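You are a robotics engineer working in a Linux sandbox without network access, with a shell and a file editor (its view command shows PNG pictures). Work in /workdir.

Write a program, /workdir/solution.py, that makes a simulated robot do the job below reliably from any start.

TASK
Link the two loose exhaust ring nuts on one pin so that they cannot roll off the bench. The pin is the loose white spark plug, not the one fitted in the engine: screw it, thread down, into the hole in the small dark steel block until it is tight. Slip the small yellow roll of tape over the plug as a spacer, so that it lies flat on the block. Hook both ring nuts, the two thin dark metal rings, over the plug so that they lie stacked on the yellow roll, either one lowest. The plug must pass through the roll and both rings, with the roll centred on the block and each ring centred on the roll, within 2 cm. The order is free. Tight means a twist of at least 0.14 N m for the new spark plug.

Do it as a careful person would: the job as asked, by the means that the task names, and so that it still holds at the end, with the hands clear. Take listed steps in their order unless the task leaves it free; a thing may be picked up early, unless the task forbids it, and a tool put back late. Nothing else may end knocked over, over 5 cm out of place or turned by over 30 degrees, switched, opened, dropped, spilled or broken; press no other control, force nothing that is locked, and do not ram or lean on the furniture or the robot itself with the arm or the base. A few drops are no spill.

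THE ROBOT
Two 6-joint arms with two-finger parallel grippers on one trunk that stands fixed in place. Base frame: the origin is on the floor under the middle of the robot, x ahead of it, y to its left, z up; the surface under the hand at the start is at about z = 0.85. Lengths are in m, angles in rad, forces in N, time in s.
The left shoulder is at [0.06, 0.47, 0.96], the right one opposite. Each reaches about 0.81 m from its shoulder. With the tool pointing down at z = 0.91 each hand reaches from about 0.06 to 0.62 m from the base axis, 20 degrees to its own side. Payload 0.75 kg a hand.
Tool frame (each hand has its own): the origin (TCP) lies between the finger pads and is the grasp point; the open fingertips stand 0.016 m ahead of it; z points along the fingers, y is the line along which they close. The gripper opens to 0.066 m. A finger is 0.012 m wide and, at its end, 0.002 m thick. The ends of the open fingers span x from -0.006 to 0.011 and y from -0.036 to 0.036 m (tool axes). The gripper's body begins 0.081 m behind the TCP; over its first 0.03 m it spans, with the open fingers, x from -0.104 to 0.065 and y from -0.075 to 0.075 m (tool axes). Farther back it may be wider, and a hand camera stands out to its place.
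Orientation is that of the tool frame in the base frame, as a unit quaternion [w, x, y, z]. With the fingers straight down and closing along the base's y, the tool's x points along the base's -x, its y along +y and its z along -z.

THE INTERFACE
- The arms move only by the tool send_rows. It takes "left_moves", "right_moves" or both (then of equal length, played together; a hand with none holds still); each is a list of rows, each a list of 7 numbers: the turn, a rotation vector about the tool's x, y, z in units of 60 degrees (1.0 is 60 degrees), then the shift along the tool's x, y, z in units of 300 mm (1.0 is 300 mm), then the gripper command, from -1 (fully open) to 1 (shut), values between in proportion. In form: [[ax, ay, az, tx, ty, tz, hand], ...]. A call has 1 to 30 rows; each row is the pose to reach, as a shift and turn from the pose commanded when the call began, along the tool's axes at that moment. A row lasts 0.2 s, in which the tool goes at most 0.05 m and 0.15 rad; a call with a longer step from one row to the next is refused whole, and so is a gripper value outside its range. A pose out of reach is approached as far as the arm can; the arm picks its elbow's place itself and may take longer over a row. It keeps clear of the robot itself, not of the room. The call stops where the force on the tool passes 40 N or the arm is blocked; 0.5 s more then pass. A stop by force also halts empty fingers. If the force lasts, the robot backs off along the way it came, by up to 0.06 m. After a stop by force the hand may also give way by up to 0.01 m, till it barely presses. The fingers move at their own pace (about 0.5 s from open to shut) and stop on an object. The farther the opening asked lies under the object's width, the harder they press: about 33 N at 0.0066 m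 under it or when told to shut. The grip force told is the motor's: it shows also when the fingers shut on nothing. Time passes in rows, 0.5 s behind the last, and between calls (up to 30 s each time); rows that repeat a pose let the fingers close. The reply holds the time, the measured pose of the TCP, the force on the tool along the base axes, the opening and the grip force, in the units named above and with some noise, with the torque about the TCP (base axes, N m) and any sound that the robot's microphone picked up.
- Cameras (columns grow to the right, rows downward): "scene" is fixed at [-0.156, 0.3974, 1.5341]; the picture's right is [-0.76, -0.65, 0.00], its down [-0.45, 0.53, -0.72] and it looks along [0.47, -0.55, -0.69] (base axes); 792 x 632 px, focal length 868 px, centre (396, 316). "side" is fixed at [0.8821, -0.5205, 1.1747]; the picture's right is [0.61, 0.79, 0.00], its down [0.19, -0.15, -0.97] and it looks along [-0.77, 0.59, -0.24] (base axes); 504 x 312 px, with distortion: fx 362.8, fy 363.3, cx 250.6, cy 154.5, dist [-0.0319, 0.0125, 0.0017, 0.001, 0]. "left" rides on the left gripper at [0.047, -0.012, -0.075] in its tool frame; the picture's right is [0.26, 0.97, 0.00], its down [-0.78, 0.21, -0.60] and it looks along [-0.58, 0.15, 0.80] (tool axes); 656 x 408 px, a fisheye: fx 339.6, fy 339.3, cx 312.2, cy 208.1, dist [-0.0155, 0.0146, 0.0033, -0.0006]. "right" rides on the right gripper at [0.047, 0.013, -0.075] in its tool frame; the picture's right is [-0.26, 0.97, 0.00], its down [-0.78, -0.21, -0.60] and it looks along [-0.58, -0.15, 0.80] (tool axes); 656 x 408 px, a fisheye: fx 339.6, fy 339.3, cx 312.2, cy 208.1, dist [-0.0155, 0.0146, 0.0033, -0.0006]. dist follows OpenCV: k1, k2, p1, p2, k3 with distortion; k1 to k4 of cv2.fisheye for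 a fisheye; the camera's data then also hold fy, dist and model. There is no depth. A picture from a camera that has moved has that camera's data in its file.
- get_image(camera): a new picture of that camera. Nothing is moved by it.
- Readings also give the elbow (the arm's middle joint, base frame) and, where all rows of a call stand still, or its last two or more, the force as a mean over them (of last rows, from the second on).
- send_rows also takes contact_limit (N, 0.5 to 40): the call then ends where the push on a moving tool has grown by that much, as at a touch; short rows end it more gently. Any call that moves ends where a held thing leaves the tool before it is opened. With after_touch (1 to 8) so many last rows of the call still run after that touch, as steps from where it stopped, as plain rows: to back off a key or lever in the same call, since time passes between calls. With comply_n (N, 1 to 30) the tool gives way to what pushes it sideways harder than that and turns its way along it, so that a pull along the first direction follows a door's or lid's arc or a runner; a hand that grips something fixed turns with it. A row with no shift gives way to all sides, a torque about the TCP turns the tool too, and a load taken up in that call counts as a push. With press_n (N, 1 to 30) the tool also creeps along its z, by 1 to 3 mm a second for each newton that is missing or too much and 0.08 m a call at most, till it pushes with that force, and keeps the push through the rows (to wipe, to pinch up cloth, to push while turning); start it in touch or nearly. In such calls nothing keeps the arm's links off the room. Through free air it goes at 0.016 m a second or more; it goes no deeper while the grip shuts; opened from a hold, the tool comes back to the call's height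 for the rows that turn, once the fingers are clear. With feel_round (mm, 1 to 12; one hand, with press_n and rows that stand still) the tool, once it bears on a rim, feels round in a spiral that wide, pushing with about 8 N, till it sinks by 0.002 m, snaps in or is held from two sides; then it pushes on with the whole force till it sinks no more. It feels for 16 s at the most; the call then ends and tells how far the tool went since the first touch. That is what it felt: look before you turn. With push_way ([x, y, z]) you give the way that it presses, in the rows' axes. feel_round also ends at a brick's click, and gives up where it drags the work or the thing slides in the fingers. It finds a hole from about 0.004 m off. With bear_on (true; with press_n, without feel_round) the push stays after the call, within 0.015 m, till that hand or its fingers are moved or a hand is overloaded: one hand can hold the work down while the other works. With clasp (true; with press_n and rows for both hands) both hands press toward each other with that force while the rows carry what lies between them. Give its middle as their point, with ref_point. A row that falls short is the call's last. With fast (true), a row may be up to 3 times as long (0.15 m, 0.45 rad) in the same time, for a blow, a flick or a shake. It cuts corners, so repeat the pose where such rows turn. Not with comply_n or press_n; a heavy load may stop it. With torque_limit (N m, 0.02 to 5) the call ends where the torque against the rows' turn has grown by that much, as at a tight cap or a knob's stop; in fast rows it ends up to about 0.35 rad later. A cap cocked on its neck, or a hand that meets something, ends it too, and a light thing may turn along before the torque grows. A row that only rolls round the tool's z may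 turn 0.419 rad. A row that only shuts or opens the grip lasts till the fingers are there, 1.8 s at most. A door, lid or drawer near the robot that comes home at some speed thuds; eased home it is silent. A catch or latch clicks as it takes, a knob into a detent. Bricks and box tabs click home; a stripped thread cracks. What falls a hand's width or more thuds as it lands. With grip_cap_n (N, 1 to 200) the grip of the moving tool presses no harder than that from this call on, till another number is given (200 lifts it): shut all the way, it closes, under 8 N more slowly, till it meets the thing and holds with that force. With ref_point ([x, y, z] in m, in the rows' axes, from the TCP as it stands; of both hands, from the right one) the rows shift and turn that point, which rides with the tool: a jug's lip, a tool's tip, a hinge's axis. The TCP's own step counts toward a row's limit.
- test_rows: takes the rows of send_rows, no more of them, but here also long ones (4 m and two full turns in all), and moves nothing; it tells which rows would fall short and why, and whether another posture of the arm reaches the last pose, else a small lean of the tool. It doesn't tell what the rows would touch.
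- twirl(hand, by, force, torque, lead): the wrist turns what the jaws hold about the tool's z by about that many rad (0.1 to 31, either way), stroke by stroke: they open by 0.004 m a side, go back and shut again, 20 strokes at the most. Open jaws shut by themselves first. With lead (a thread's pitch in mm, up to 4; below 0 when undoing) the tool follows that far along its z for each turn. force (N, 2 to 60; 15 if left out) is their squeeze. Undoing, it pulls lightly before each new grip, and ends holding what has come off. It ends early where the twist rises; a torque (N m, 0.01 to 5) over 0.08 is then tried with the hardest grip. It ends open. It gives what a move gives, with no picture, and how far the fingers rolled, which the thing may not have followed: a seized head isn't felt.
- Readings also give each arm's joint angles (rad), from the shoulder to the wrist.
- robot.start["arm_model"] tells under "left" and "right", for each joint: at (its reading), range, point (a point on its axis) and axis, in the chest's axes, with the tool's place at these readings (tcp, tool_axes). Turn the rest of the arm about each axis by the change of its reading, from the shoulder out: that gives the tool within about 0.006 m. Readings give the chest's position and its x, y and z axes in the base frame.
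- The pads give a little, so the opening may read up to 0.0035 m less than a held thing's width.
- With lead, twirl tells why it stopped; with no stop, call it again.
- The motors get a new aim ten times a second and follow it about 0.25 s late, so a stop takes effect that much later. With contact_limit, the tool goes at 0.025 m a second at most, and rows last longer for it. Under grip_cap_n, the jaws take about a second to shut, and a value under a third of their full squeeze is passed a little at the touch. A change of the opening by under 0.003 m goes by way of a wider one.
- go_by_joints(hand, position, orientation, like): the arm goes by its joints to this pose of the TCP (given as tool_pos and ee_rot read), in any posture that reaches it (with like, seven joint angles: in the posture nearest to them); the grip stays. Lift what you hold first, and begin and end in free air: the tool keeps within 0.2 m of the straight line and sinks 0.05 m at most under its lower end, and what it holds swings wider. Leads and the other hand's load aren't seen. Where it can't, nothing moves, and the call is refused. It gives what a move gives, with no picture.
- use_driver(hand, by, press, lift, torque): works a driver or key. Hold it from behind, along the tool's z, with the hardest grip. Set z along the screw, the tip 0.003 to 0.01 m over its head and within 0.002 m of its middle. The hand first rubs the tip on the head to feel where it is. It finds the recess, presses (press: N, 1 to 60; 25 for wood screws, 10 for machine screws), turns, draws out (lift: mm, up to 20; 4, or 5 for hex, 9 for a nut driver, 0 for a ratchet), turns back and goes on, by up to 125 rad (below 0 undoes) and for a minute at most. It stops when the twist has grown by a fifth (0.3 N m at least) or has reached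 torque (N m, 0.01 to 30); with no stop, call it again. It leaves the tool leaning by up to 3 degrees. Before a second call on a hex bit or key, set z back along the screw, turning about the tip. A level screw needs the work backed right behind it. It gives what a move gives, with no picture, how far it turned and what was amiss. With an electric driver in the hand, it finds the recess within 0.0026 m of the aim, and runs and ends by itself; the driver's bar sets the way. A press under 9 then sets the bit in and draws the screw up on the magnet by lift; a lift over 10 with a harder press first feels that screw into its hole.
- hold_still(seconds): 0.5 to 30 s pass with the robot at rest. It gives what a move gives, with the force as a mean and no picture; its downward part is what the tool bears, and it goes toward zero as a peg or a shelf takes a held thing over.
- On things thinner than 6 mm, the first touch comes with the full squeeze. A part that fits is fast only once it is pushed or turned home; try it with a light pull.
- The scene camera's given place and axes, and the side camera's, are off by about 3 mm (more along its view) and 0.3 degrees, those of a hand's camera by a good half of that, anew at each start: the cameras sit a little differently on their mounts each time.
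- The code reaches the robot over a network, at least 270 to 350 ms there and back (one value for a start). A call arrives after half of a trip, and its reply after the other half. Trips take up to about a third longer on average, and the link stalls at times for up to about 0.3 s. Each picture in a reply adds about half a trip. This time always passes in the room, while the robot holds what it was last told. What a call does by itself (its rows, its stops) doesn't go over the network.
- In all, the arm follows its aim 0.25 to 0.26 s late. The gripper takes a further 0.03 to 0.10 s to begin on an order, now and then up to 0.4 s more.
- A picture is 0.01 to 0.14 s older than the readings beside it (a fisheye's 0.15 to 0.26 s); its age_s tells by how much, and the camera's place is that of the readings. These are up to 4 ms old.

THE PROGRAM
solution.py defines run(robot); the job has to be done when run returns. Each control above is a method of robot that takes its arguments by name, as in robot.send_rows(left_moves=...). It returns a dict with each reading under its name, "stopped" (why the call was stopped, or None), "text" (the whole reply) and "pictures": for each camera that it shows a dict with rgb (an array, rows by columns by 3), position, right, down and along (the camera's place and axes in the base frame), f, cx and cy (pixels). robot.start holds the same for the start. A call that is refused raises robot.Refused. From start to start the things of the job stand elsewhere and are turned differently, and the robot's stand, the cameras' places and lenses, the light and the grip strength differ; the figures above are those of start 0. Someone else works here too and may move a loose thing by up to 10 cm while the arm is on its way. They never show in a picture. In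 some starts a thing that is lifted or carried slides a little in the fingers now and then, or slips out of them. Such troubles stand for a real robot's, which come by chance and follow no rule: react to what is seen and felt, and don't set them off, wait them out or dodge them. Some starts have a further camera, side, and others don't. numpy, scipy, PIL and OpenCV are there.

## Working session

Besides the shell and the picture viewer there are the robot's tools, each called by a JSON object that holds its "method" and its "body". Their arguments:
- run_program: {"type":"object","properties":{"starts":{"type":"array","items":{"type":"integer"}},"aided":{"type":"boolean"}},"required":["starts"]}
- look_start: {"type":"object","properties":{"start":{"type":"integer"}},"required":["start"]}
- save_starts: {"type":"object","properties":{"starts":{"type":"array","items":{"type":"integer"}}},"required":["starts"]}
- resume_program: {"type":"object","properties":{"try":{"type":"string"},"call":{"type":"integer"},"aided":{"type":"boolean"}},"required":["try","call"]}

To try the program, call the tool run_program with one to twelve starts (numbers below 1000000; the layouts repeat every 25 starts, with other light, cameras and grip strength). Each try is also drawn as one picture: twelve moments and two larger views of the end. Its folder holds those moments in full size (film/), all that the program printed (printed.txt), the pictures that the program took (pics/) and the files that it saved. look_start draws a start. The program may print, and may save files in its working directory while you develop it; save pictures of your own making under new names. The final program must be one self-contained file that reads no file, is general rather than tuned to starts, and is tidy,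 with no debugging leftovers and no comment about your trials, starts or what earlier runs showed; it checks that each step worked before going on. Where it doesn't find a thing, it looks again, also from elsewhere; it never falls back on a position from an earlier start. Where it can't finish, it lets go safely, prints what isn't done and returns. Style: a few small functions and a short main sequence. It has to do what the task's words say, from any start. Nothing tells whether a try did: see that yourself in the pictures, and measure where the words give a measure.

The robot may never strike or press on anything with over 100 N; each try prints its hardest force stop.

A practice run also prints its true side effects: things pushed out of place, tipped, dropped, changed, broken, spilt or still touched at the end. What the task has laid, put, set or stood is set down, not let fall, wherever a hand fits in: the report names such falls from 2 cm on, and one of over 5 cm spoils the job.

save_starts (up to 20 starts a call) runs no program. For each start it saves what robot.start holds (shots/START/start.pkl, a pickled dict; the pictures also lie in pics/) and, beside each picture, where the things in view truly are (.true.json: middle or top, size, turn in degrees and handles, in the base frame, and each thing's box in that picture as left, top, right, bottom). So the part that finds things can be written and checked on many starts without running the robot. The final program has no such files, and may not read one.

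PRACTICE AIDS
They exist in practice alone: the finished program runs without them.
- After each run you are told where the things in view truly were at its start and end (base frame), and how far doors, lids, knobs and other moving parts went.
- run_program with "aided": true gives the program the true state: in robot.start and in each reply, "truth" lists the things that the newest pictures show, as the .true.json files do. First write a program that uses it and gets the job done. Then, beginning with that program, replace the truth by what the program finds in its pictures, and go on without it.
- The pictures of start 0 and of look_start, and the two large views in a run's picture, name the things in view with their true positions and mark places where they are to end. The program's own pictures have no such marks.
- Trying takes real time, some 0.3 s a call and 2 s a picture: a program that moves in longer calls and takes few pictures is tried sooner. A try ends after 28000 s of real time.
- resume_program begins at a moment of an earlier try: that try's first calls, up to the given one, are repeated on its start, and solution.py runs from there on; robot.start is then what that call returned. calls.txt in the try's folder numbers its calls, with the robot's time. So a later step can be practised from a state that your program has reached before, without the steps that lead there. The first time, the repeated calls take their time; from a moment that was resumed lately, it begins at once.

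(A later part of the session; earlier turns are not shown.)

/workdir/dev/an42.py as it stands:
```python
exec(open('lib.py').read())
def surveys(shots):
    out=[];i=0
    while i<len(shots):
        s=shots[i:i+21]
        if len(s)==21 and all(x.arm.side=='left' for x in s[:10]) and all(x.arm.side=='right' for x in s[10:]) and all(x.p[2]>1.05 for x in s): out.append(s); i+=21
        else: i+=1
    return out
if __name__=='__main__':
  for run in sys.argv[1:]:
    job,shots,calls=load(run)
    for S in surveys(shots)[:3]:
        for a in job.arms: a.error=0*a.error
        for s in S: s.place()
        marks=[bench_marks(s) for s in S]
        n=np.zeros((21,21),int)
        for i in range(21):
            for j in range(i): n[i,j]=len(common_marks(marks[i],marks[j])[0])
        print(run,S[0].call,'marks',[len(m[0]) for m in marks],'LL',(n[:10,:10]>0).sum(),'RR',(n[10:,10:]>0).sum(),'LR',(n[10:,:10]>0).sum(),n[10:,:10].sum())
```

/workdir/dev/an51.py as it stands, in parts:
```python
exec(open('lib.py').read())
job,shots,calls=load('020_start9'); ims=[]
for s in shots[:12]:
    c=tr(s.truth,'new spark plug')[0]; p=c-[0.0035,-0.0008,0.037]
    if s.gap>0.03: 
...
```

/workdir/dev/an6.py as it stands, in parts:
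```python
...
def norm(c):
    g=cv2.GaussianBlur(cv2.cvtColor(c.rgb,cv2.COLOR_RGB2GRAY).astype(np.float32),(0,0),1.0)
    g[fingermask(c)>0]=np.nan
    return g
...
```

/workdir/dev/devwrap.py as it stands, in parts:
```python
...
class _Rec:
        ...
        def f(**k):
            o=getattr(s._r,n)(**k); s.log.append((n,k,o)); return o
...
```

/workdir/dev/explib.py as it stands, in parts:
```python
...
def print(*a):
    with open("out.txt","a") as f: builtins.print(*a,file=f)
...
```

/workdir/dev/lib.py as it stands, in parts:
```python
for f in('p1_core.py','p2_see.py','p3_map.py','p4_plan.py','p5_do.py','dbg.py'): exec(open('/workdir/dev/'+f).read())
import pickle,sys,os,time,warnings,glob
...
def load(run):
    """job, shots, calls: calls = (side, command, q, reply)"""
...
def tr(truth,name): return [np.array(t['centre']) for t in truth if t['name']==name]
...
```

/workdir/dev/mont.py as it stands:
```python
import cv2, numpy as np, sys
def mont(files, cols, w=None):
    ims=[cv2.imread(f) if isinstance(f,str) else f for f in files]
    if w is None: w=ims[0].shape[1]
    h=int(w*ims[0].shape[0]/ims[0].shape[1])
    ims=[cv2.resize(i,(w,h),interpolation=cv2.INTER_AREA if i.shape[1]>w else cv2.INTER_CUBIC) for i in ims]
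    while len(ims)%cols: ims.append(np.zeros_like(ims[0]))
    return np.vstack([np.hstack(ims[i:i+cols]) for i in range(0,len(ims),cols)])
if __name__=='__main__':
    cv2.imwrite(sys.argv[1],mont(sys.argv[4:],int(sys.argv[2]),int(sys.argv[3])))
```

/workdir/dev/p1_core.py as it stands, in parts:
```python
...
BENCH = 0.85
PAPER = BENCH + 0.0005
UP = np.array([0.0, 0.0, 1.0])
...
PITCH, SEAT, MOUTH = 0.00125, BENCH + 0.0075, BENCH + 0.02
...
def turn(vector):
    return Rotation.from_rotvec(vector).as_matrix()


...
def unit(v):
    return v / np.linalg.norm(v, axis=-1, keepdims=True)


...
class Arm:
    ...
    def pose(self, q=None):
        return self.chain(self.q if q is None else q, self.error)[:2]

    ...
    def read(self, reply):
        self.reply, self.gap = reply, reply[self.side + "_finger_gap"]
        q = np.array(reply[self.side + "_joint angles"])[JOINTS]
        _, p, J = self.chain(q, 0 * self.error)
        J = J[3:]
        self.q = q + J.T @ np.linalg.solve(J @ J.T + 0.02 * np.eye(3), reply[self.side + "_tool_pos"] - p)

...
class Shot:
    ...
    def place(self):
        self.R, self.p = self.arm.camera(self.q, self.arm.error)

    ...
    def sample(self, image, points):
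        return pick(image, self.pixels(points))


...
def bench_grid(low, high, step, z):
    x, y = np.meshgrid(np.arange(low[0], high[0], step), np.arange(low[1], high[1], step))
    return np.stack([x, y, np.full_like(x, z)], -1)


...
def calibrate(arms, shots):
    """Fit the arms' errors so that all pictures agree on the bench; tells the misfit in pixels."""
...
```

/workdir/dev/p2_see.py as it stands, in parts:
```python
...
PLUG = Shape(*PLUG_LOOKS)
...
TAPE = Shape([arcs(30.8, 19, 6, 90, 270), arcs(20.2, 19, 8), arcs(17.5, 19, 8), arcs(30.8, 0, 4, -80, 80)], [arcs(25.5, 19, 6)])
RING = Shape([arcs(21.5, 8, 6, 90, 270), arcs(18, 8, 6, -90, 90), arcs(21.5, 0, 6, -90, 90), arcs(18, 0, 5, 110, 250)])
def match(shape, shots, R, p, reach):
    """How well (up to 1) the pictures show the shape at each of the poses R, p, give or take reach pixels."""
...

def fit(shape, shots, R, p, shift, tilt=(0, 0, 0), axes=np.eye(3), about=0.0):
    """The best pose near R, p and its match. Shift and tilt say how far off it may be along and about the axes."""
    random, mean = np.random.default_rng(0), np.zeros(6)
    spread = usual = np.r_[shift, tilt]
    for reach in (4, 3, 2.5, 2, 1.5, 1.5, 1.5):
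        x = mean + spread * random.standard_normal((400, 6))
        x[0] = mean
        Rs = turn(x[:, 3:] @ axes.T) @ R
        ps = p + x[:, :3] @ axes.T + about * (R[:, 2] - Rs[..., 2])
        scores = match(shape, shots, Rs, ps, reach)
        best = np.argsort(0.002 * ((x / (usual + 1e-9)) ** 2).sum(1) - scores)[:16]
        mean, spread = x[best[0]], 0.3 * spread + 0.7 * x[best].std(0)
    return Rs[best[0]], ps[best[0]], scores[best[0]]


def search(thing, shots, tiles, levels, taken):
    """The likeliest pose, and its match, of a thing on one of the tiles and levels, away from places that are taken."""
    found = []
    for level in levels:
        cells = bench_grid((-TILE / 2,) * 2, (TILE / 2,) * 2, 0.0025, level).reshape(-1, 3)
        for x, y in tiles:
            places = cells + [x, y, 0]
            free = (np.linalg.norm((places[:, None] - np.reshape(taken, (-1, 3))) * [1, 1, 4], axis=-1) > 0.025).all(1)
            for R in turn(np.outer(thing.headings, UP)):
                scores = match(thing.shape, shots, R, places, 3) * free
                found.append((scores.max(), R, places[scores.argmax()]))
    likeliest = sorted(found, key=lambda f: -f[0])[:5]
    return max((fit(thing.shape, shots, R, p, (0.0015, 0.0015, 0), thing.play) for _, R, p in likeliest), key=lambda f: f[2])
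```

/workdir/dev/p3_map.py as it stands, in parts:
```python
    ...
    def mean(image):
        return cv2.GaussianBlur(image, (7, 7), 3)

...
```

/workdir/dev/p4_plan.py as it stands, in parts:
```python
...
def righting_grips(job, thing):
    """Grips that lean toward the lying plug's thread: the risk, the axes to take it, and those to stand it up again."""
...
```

View /tmp/a.png

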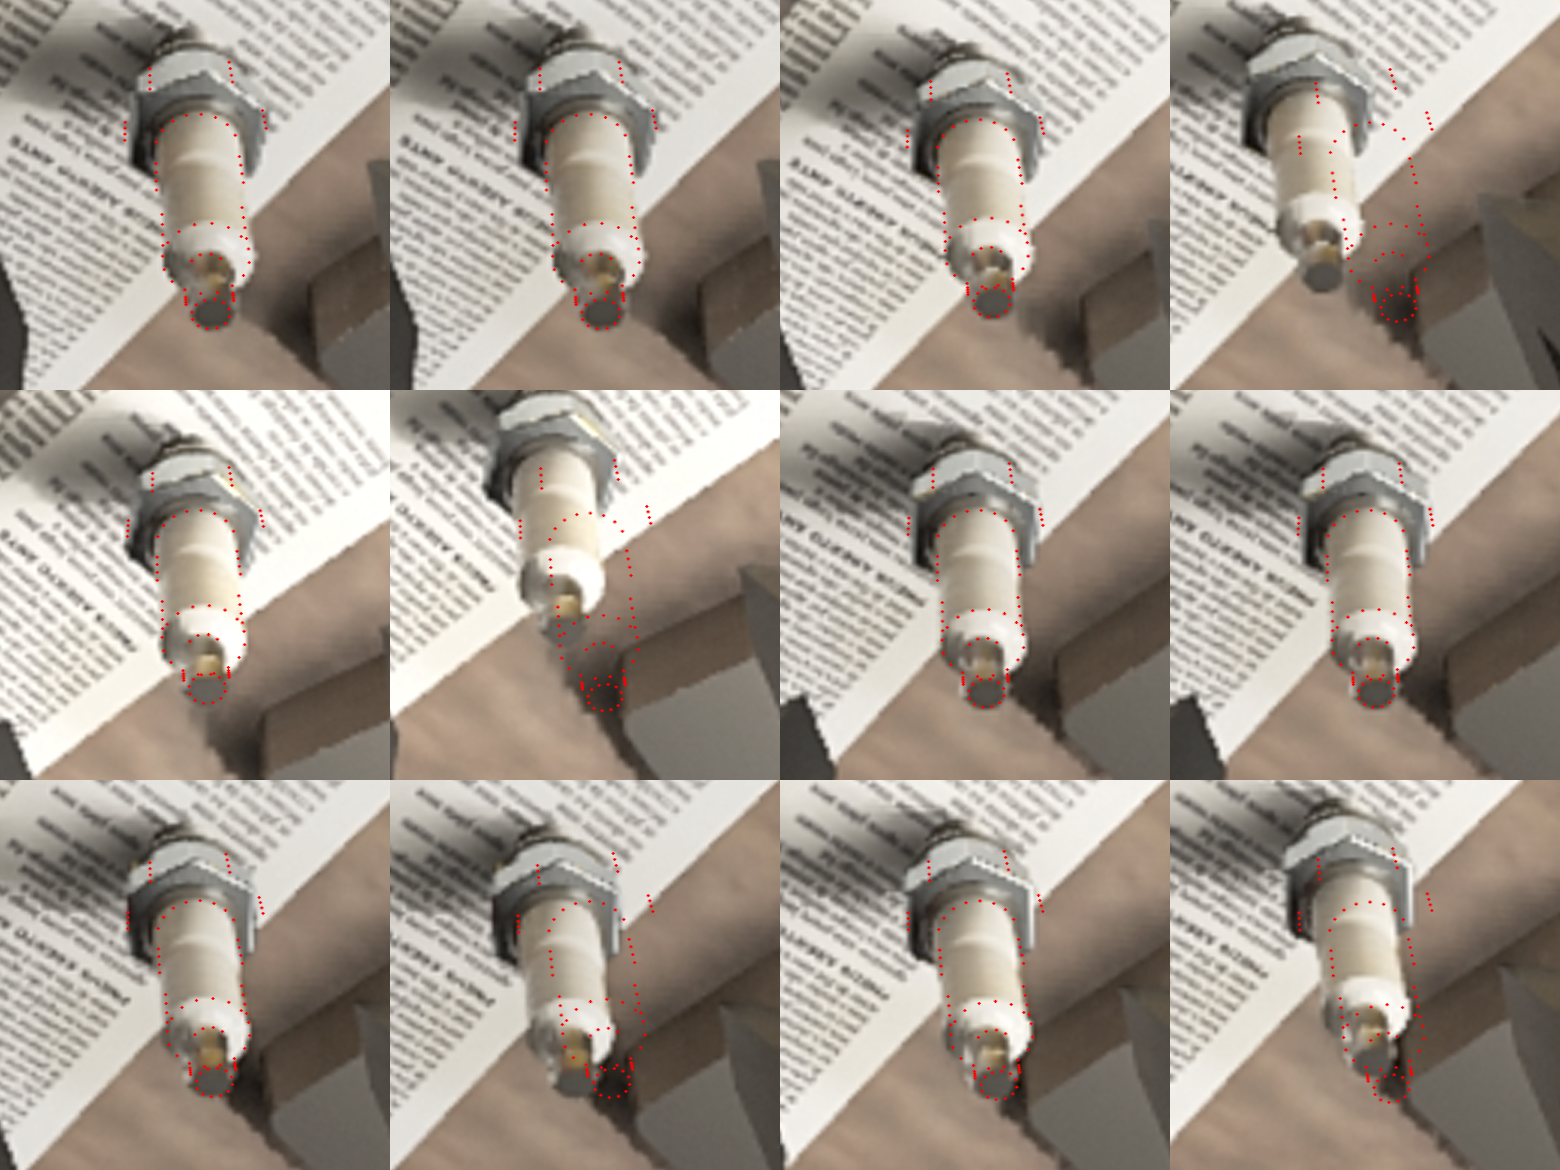

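```bash
cd /workdir/dev; cat > an52.py <<'E'
exec(open('lib.py').read())
old=fit
def new(shape, shots, R, p, shift, tilt=(0, 0, 0), axes=np.eye(3), about=0.0):
    random, usual, kept = np.random.default_rng(0), np.r_[shift, tilt], np.zeros((1, 6))
    for spread, reach, count in PLAN:
        x = np.vstack([kept, np.repeat(kept, N // len(kept), 0) + spread * usual * random.standard_normal((N, 6))])
        Rs = turn(x[:, 3:] @ axes.T) @ R
        ps = p + x[:, :3] @ axes.T + about * (R[:, 2] - Rs[..., 2])
        scores = match(shape, shots, Rs, ps, reach)
        best = np.argsort(0.002 * ((x / (usual + 1e-9)) ** 2).sum(1) - scores)[:count]
        kept = x[best]
    return Rs[best[0]], ps[best[0]], scores[best[0]]
N=480
rng=np.random.default_rng(0); cases=[]; holds=[]
for run in ['020_start9','020_start12','020_start6','020_start0']:
    job,shots,calls=load(run)
    for s in shots:
        c=tr(s.truth,'new spark plug')[0]; off={'9':[0.0035,-0.0008],'12':[-0.003,-0.0037],'6':[0.005,0.003],'0':[-0.001,-0.0015]}[run[9:]]
        p=c-[*off,0.037]
        if s.gap>0.03: cases+=[(s,p,p+np.r_[rng.normal(0,0.0025,2),0]) for _ in range(2)]
        elif s.gap>0.018:
            R=s.arm.pose(s.q)[0]; holds.append((s,p,R,p+R@(rng.normal(0,0.002,3)*[1,0,1])))
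def test(f,tag):
    t=time.time(); r=[f(PLUG,[s],np.eye(3),g,(0.003,0.003,0)) for s,p,g in cases]
    e=np.array([np.linalg.norm(x[1]-c[1]) for x,c in zip(r,cases)])*1e3
    h=[f(PLUG,[s],np.eye(3),g,(0.003,0.0004,0.003),(0.02,0.1,0),R,0.022) for s,p,R,g in holds]
    eh=np.array([np.linalg.norm(x[1]-c[1]) for x,c in zip(h,holds)])*1e3
    print(tag,'bad',(e>3).sum(),len(e),'med %.2f'%np.median(e),'score %.3f'%np.mean([x[2] for x in r]),'| hold err',np.percentile(eh,[50,90,100]),'score %.3f'%np.mean([x[2] for x in h]),'%.1fs'%(time.time()-t))
test(old,'old')
for PLAN in ([(1,3,40),(0.5,2.5,20),(0.3,2,10),(0.2,1.5,5),(0.12,1.5,2),(0.06,1.5,1)],
             [(1,2.5,80),(0.5,2,40),(0.3,1.5,20),(0.2,1.5,10),(0.15,1.5,4),(0.08,1.5,1)],
             [(1.2,2,80),(0.6,2,40),(0.4,1.5,20),(0.3,1.5,10),(0.2,1.5,5),(0.12,1.5,2),(0.06,1.5,1)]):
    test(new,str(PLAN[0]))
E
python3 an52.py
```

```text
old bad 4 72 med 0.77 score 0.507 | hold err [ 3.6775  7.2366 11.0783] score 0.484 2.6s
(1, 3, 40) bad 0 72 med 0.77 score 0.510 | hold err [2.9473 6.9007 7.5067] score 0.495 2.7s
(1, 2.5, 80) bad 0 72 med 0.79 score 0.510 | hold err [3.319  6.5471 7.5045] score 0.495 2.8s
(1.2, 2, 80) bad 0 72 med 0.75 score 0.510 | hold err [3.2116 7.2477 7.6719] score 0.497 3.2s
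```

```bash
cd /workdir/dev; python3 - <<'E'
s=open('p2_see.py').read()
a=s.index('def fit(');b=s.index('def search(')
s=s[:a]+'''def fit(shape, shots, R, p, shift, tilt=(0, 0, 0), axes=np.eye(3), about=0.0):
    """The best pose near R, p and its match. Shift and tilt say how far off it may be along and about the axes."""
    random, usual, kept = np.random.default_rng(0), np.r_[shift, tilt], np.zeros((1, 6))
    for spread, reach, count in ((1, 3, 40), (0.5, 2.5, 20), (0.3, 2, 10), (0.2, 1.5, 5), (0.12, 1.5, 2), (0.06, 1.5, 1)):
        x = np.vstack([kept, np.repeat(kept, 480 // len(kept), 0) + spread * usual * random.standard_normal((480, 6))])
        Rs = turn(x[:, 3:] @ axes.T) @ R
        ps = p + x[:, :3] @ axes.T + about * (R[:, 2] - Rs[..., 2])
        scores = match(shape, shots, Rs, ps, reach)
        best = np.argsort(0.002 * ((x / (usual + 1e-9)) ** 2).sum(1) - scores)[:count]
        kept = x[best]
    return Rs[best[0]], ps[best[0]], scores[best[0]]


'''+s[b:]
open('p2_see.py','w').write(s)
E
cat > an53.py <<'E'
exec(open('lib.py').read())
OFF={'9':[0.0035,-0.0008],'12':[-0.003,-0.0037],'6':[0.005,0.003],'0':[-0.001,-0.0008],'3':[0.0019,-0.0029],'20':[0.0019,0.0027]}
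names={'new spark plug':(PLUG,0.0365,0.022,0.02),'insulating tape':(TAPE,0.0095,0.005,0.06),'exhaust ring nut':(RING,0.004,0.0025,0.042)}
out={n:[] for n in names}; rng=np.random.default_rng(0)
for run in ['020_start9','020_start12','020_start6','020_start0','018_start0','018_start3','019_start0','019_start6','019_start20']:
    job,shots,calls=load(run)
    for s in shots:
        R,p=s.arm.pose(s.q)
        for t in s.truth:
            if t['name'] in names:
                shape,h,hold,w=names[t['name']]; c=np.array(t['centre'])-[*OFF[run[9:]],0]
                if abs(s.gap-w)<0.003 and np.linalg.norm(c-p)<0.03:
                    foot=c-h*UP; foot=p+R@(R.T@(foot-p)*[1,0,1]); tl=t.get('tilt',0); tl=min(tl,180-tl)
                    if tl>3: continue
                    row=[]
                    for slide in (0,0.004,0.008):
                        g=foot+slide*UP
                        a=fit(shape,[s],np.eye(3),g,(0.0007,0.0004,0.0003),(0.01,0.01,0),R,hold)
                        b=fit(shape,[s],np.eye(3),g,(0.003,0.0004,0.003),(0.02,0.1,0),R,hold)
                        row+=[a[2],b[2]-a[2],np.linalg.norm((a[1]-foot)[:2])*1e3,np.linalg.norm((b[1]-foot)[:2])*1e3,(b[1]-foot)[2]*1e3]
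                    out[t['name']].append(row)
np.set_printoptions(precision=2)
for n,r in out.items():
    r=np.array(r); print(n,len(r),' still, gain, xy err still, xy err slid, z err slid')
    for k in range(3): print(' slide',4*k); print(np.percentile(r[:,5*k:5*k+5],[5,50,95],axis=0).T.ravel())
E
python3 an53.py
```

```text
new spark plug 60  still, gain, xy err still, xy err slid, z err slid
 slide 0
[ 0.35  0.51  0.56 -0.02  0.01  0.1   0.18  0.87  1.8   0.31  1.6   5.79 -3.42  0.11  1.94]
 slide 4
[ 0.25  0.35  0.49  0.04  0.14  0.26  0.35  1.2   1.82  0.36  1.65  6.91 -2.87  0.64  2.38]
 slide 8
[ 0.14  0.23  0.34  0.15  0.26  0.38  0.44  1.37  1.97  0.32  1.64  7.68 -2.28  0.67  2.53]
insulating tape 17  still, gain, xy err still, xy err slid, z err slid
 slide 0
[ 0.42  0.47  0.55  0.    0.01  0.03  0.4   0.55  0.98  0.47  1.02  1.66 -1.02  0.76  1.66]
 slide 4
[ 0.18  0.33  0.45  0.04  0.18  0.32  0.76  1.92  2.68  0.29  0.88  1.67 -1.1   0.53  1.59]
 slide 8
[ 0.1   0.12  0.17  0.27  0.36  0.44  0.32  0.56  1.41  0.28  0.84  1.95 -1.22  0.55  1.74]
exhaust ring nut 33  still, gain, xy err still, xy err slid, z err slid
 slide 0
[ 0.21  0.4   0.52 -0.    0.02  0.09  0.22  0.57  1.05  0.26  1.71  4.95 -2.47 -0.07  7.11]
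 slide 4
[ 0.17  0.28  0.48  0.02  0.06  0.24  0.32  1.92  2.68  0.24  1.29  3.58 -2.04 -0.    7.17]
 slide 8
[ 0.22  0.29  0.38 -0.    0.1   0.22  0.19  0.59  1.2   0.21  1.04  4.67 -1.31  0.58  9.29]
```

```bash
cd /workdir/dev; cat > an54.py <<'E'
exec(open('lib.py').read())
exec(open('an42.py').read().split("if __name__")[0].split("\n",1)[1])
old_marks,old_common=bench_marks,common_marks
def new_marks(shot):
    step, low = 0.0008, shot.p[:2] - 0.3
    flat = shot.sample(shot.tone, bench_grid(low, low + 0.6, step, PAPER))
    flat = np.clip(np.nan_to_num(np.exp(flat.min(-1)) - 12), 0, 255).astype(np.uint8)
    white = cv2.dilate(flat, np.ones((9, 9))) > 0.7 * np.percentile(flat, 99)
    white = cv2.morphologyEx(white.astype(np.uint8), cv2.MORPH_OPEN, np.ones((41, 41)))
    sift = cv2.SIFT_create(1500, contrastThreshold=0.01)
    keys = {k.pt: cv2.KeyPoint(*k.pt, k.size, 0, 0, k.octave) for k in sift.detect(flat, white)}
    keys, looks = sift.compute(flat, list(keys.values()))
    places = np.array([[*(low + step * np.array(k.pt)), PAPER] for k in keys]).reshape(-1, 3)
    return places, unit((places - shot.p) @ shot.R), looks
def new_common(a, b, reach=0.08):
    if min(len(a[0]), len(b[0])) < 16: return np.zeros((0,3)),np.zeros((0,3))
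    near = (np.linalg.norm(a[0][:, None] - b[0], axis=-1) < reach).astype(np.uint8)
    pairs = [p for p in cv2.BFMatcher().knnMatch(a[2], b[2], 2, near) if len(p) == 2]
    i, j = np.array([(m.queryIdx, m.trainIdx) for m, n in pairs if m.distance < 0.8 * n.distance], int).reshape(-1, 2).T
    flat = cv2.findHomography(a[0][i, :2], b[0][j, :2], cv2.RANSAC, 0.001)[1] if len(i) > 15 else None
    keep = np.flatnonzero(flat) if flat is not None and flat.sum() > 15 else np.zeros(0, int)
    keep = keep[::len(keep) // 50 + 1]
    return a[1][i[keep]], b[1][j[keep]]
def count(S,mk,cm):
    t=time.time(); marks=[mk(s) for s in S]; n=np.zeros((21,21),int)
    for i in range(21):
        for j in range(i): n[i,j]=len(cm(marks[i],marks[j])[0])
    return 'LL %d RR %d LR %d %d (%.0fs)'%((n[:10,:10]>0).sum(),(n[10:,10:]>0).sum(),(n[10:,:10]>0).sum(),n[10:,:10].sum(),time.time()-t)
for run in sys.argv[1:]:
    job,shots,calls=load(run)
    for S in surveys(shots)[:2]:
        for a in job.arms: a.error=0*a.error
        for s in S: s.place()
        r=[count(S,new_marks,new_common)]
        bench_marks,common_marks=new_marks,new_common
        m=calibrate(job.arms,S); e1=[a.error.copy() for a in job.arms]
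        r.append(count(S,new_marks,lambda a,b:new_common(a,b,0.02)))
        print(run,r,m)
E
python3 an54.py 019_start6 015_start0 & python3 an54.py 015_start6 015_start20; wait
```

```text
015_start6 ['LL 36 RR 34 LR 17 385 (9s)', 'LL 38 RR 36 LR 26 665 (8s)'] 0.4495206728139842
015_start20 ['LL 34 RR 37 LR 30 755 (8s)', 'LL 36 RR 42 LR 36 1096 (8s)'] 0.39554853915545657
019_start6 ['LL 34 RR 38 LR 0 0 (8s)', 'LL 35 RR 35 LR 8 154 (8s)'] 0.41952900538298726
019_start6 ['LL 34 RR 37 LR 8 150 (8s)', 'LL 37 RR 35 LR 19 443 (8s)'] 0.4335356643566995
015_start0 ['LL 34 RR 41 LR 20 469 (6s)', 'LL 34 RR 45 LR 28 617 (5s)'] 0.41347940508639736
```

```bash
cd /workdir/dev; cat > an55.py <<'E'
exec(open('lib.py').read())
np.set_printoptions(precision=0)
for run in ['020_start12','020_start6','019_start14','019_start20']:
    job,shots,calls=load(run); job.plug_home=job.plug.p.copy(); job.plug.p=None
    if run=='020_start12': print(np.degrees(job.arms[1].range).T)
    print(run,job.plug_home*1e3)
    for spread in (0.04,):
      row=[];arms=[]
      for h in range(-180,180,15):
        job.fallen.R=turn(np.radians(h)*UP); job.fallen.p=job.plug_home-spread*job.fallen.R[:,0]
        g=list(righting_grips(job,job.fallen)); k=np.argmin([x[0] for x in g]); row.append(min(g[k][0],99)); arms.append(k)
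      print(np.arange(-180,180,15)); print(np.array(row).round().astype(int)); print(np.array(arms))
E
python3 an55.py
```

```text
[[-175. -104.    2. -175. -105. -175.]
 [ 175.   70.  178.  175.  126.  175.]]
020_start12 [ 342. -146.  850.]
[-180 -165 -150 -135 -120 -105  -90  -75  -60  -45  -30  -15    0   15   30   45   60   75   90  105  120  135  150  165]
[ 6 10 99 99 76 32 24 23 27 24 14  9  6  6  6 12  8  6  7  7  8  7  7  6]
[7 7 0 0 0 2 7 7 7 7 7 7 4 4 4 4 4 4 4 7 7 7 7 7]
020_start6 [ 384. -153.  850.]
[-180 -165 -150 -135 -120 -105  -90  -75  -60  -45  -30  -15    0   15   30   45   60   75   90  105  120  135  150  165]
[10 99 99 99 99 99 22 17 22 22 16 10  6  6  8 19  7  6  6  6  6  6  6  7]
[7 0 0 0 0 0 7 7 7 7 7 7 4 4 4 4 4 4 4 4 4 4 7 7]
019_start14 [346. -43. 850.]
[-180 -165 -150 -135 -120 -105  -90  -75  -60  -45  -30  -15    0   15   30   45   60   75   90  105  120  135  150  165]
[99 99 99 11 11 10 11 12 22 11  8  6  6  6 13 29 33 28 21 22 28 26 14 99]
[0 0 0 3 3 3 3 3 1 7 0 4 4 4 5 5 6 7 7 7 7 7 7 0]
019_start20 [ 388. -102.  850.]
[-180 -165 -150 -135 -120 -105  -90  -75  -60  -45  -30  -15    0   15   30   45   60   75   90  105  120  135  150  165]
[99 99 99 99 43 13 13 11  8  6  6  6  6  6  9 36 16  9 29 16 18 10  7 99]
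[0 0 0 0 0 3 3 3 7 7 4 4 4 4 4 5 7 7 4 5 4 7 7 0]
```

```bash
cd /workdir/dev; cat > an56.py <<'E'
exec(open('lib.py').read())
np.set_printoptions(precision=2)
for run,b in (('019_start6',3),('019_start20',1),('019_start0',2),('018_start0',''),('018_start3','')):
    job,shots,calls=load(run)
    f=f'/workdir/runs/{run}/bearings{b}.pkl'
    if os.path.exists(f):
        for a,e in zip(job.arms,pickle.load(open(f,'rb'))[0]): a.error=e
    for s in shots: s.place()
    for s1,s2 in zip(shots,shots[1:]):
        if s2.call-s1.call!=2 or s1.p[2]>1.1 or s1.arm is not s2.arm: continue
        c=tr(s2.truth,'new spark plug')
        if not c or abs(c[0][2]-0.894)>0.002: continue
        c=c[0]; R,p,sc=fit(PLUG,[s1,s2],np.eye(3),np.r_[c[:2],SEAT],(0.004,0.004,0))
        if sc<0.38 or np.linalg.norm(s1.p-p)>0.25 or np.linalg.norm(s2.p-p)>0.25: continue
        on=[t['name'][-4:] for t in s2.truth if t['name'] in('insulating tape','exhaust ring nut') and np.linalg.norm((t['centre']-c)[:2])<0.02]
        row=[]
        for sh,z in ((TAPE,0.022),(RING,0.041),(RING,0.049),(RING,0.057)):
            g=np.r_[p[:2],BENCH+z]
            f1=fit(sh,[s1,s2],np.eye(3),g,(0.003,0.003,0.0005)); row+=['%.2f(%.0f,%.0f)'%(f1[2],np.linalg.norm((f1[1]-g)[:2])*1e3,(f1[1]-g)[2]*1e3)]
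        print(run,s1.call,len(on),'gap %.3f'%s2.gap,'plug %.2f'%sc,row)
E
python3 an56.py
```

```text
019_start6 268 0 gap 0.040 plug 0.60 ['0.16(10,0)', '0.17(2,0)', '0.16(6,0)', '0.13(3,0)']
019_start6 270 0 gap 0.066 plug 0.51 ['0.10(4,0)', '0.16(1,0)', '0.16(6,-0)', '0.11(3,-0)']
019_start6 282 0 gap 0.059 plug 0.58 ['0.12(3,-0)', '0.18(0,-0)', '0.15(5,-0)', '0.13(2,0)']
019_start6 284 1 gap 0.059 plug 0.50 ['0.16(10,-0)', '0.17(9,0)', '0.14(5,-0)', '0.12(2,-1)']
019_start6 295 1 gap 0.066 plug 0.53 ['0.62(1,-0)', '0.37(4,-0)', '0.34(3,-1)', '0.26(10,-0)']
019_start6 371 1 gap 0.041 plug 0.54 ['0.63(2,-0)', '0.36(4,-0)', '0.32(2,-1)', '0.25(9,-0)']
019_start6 373 2 gap 0.041 plug 0.44 ['0.55(6,0)', '0.30(6,-1)', '0.31(5,0)', '0.29(6,0)']
019_start6 387 2 gap 0.055 plug 0.54 ['0.39(2,0)', '0.50(2,-0)', '0.39(5,-0)', '0.30(7,-1)']
019_start6 389 2 gap 0.055 plug 0.47 ['0.32(2,0)', '0.45(1,0)', '0.43(6,-0)', '0.38(10,-0)']
019_start6 398 2 gap 0.041 plug 0.53 ['0.40(1,0)', '0.54(3,-1)', '0.40(3,-1)', '0.32(0,-1)']
019_start6 400 3 gap 0.041 plug 0.48 ['0.32(1,0)', '0.49(2,0)', '0.43(6,-1)', '0.36(11,-1)']
019_start6 402 3 gap 0.041 plug 0.43 ['0.22(2,-0)', '0.45(2,0)', '0.35(5,-1)', '0.28(4,-1)']
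019_start6 414 3 gap 0.055 plug 0.53 ['0.31(2,1)', '0.39(1,-0)', '0.40(1,-0)', '0.33(7,-1)']
019_start20 208 0 gap 0.040 plug 0.49 ['0.14(7,-1)', '0.19(3,-1)', '0.16(2,0)', '0.15(6,0)']
019_start20 224 0 gap 0.060 plug 0.49 ['0.12(7,-0)', '0.19(4,-0)', '0.15(2,-0)', '0.14(6,-1)']
019_start20 239 1 gap 0.055 plug 0.41 ['0.51(1,0)', '0.31(3,-1)', '0.29(5,-1)', '0.21(12,-1)']
019_start20 250 1 gap 0.042 plug 0.46 ['0.61(1,0)', '0.36(2,0)', '0.31(4,-1)', '0.24(9,-0)']
019_start20 252 2 gap 0.042 plug 0.40 ['0.51(1,0)', '0.31(2,-0)', '0.28(6,-1)', '0.20(10,-0)']
019_start20 265 2 gap 0.055 plug 0.43 ['0.33(1,0)', '0.46(4,-1)', '0.37(8,-0)', '0.29(8,-1)']
019_start20 281 2 gap 0.041 plug 0.50 ['0.34(1,1)', '0.46(3,0)', '0.31(3,0)', '0.26(6,-0)']
019_start20 283 3 gap 0.041 plug 0.46 ['0.33(1,-0)', '0.37(3,0)', '0.34(8,-1)', '0.25(4,-0)']
019_start20 298 3 gap 0.055 plug 0.45 ['0.27(3,0)', '0.34(3,-0)', '0.38(1,0)', '0.30(9,1)']
019_start0 366 0 gap 0.066 plug 0.55 ['0.13(8,-1)', '0.21(9,-0)', '0.16(6,-0)', '0.16(4,-1)']
019_start0 383 0 gap 0.040 plug 0.52 ['0.15(8,-0)', '0.19(8,0)', '0.15(5,-0)', '0.15(3,-0)']
019_start0 396 0 gap 0.059 plug 0.55 ['0.16(7,-1)', '0.19(8,-0)', '0.15(2,0)', '0.15(4,-0)']
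019_start0 410 1 gap 0.066 plug 0.52 ['0.60(2,0)', '0.37(4,-1)', '0.34(5,-1)', '0.26(10,-1)']
019_start0 412 1 gap 0.055 plug 0.45 ['0.55(1,0)', '0.34(4,-0)', '0.30(6,-0)', '0.24(11,-0)']
019_start0 423 1 gap 0.042 plug 0.50 ['0.62(1,0)', '0.38(3,0)', '0.35(5,-1)', '0.27(10,-1)']
019_start0 425 2 gap 0.042 plug 0.46 ['0.57(2,1)', '0.32(3,-0)', '0.30(6,-0)', '0.25(13,-0)']
019_start0 427 2 gap 0.042 plug 0.42 ['0.44(1,1)', '0.27(4,-1)', '0.28(7,0)', '0.21(10,-0)']
019_start0 442 2 gap 0.055 plug 0.48 ['0.42(2,1)', '0.48(1,0)', '0.39(7,-1)', '0.30(4,-0)']
019_start0 444 2 gap 0.055 plug 0.43 ['0.40(1,1)', '0.42(0,0)', '0.38(6,-0)', '0.35(7,0)']
019_start0 454 2 gap 0.042 plug 0.48 ['0.41(2,1)', '0.48(1,1)', '0.40(7,-0)', '0.34(4,-0)']
019_start0 456 3 gap 0.042 plug 0.43 ['0.37(1,1)', '0.44(1,-0)', '0.39(6,-0)', '0.38(5,-0)']
019_start0 469 3 gap 0.055 plug 0.40 ['0.29(3,0)', '0.40(2,-0)', '0.43(5,-0)', '0.35(10,-0)']
018_start3 188 1 gap 0.055 plug 0.41 ['0.50(2,1)', '0.29(2,-1)', '0.26(4,-0)', '0.24(12,-0)']
018_start3 213 2 gap 0.055 plug 0.48 ['0.38(8,0)', '0.53(7,0)', '0.40(9,0)', '0.40(8,-0)']
018_start3 222 3 gap 0.042 plug 0.46 ['0.23(2,-0)', '0.44(3,0)', '0.29(3,-0)', '0.23(7,-2)']
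```

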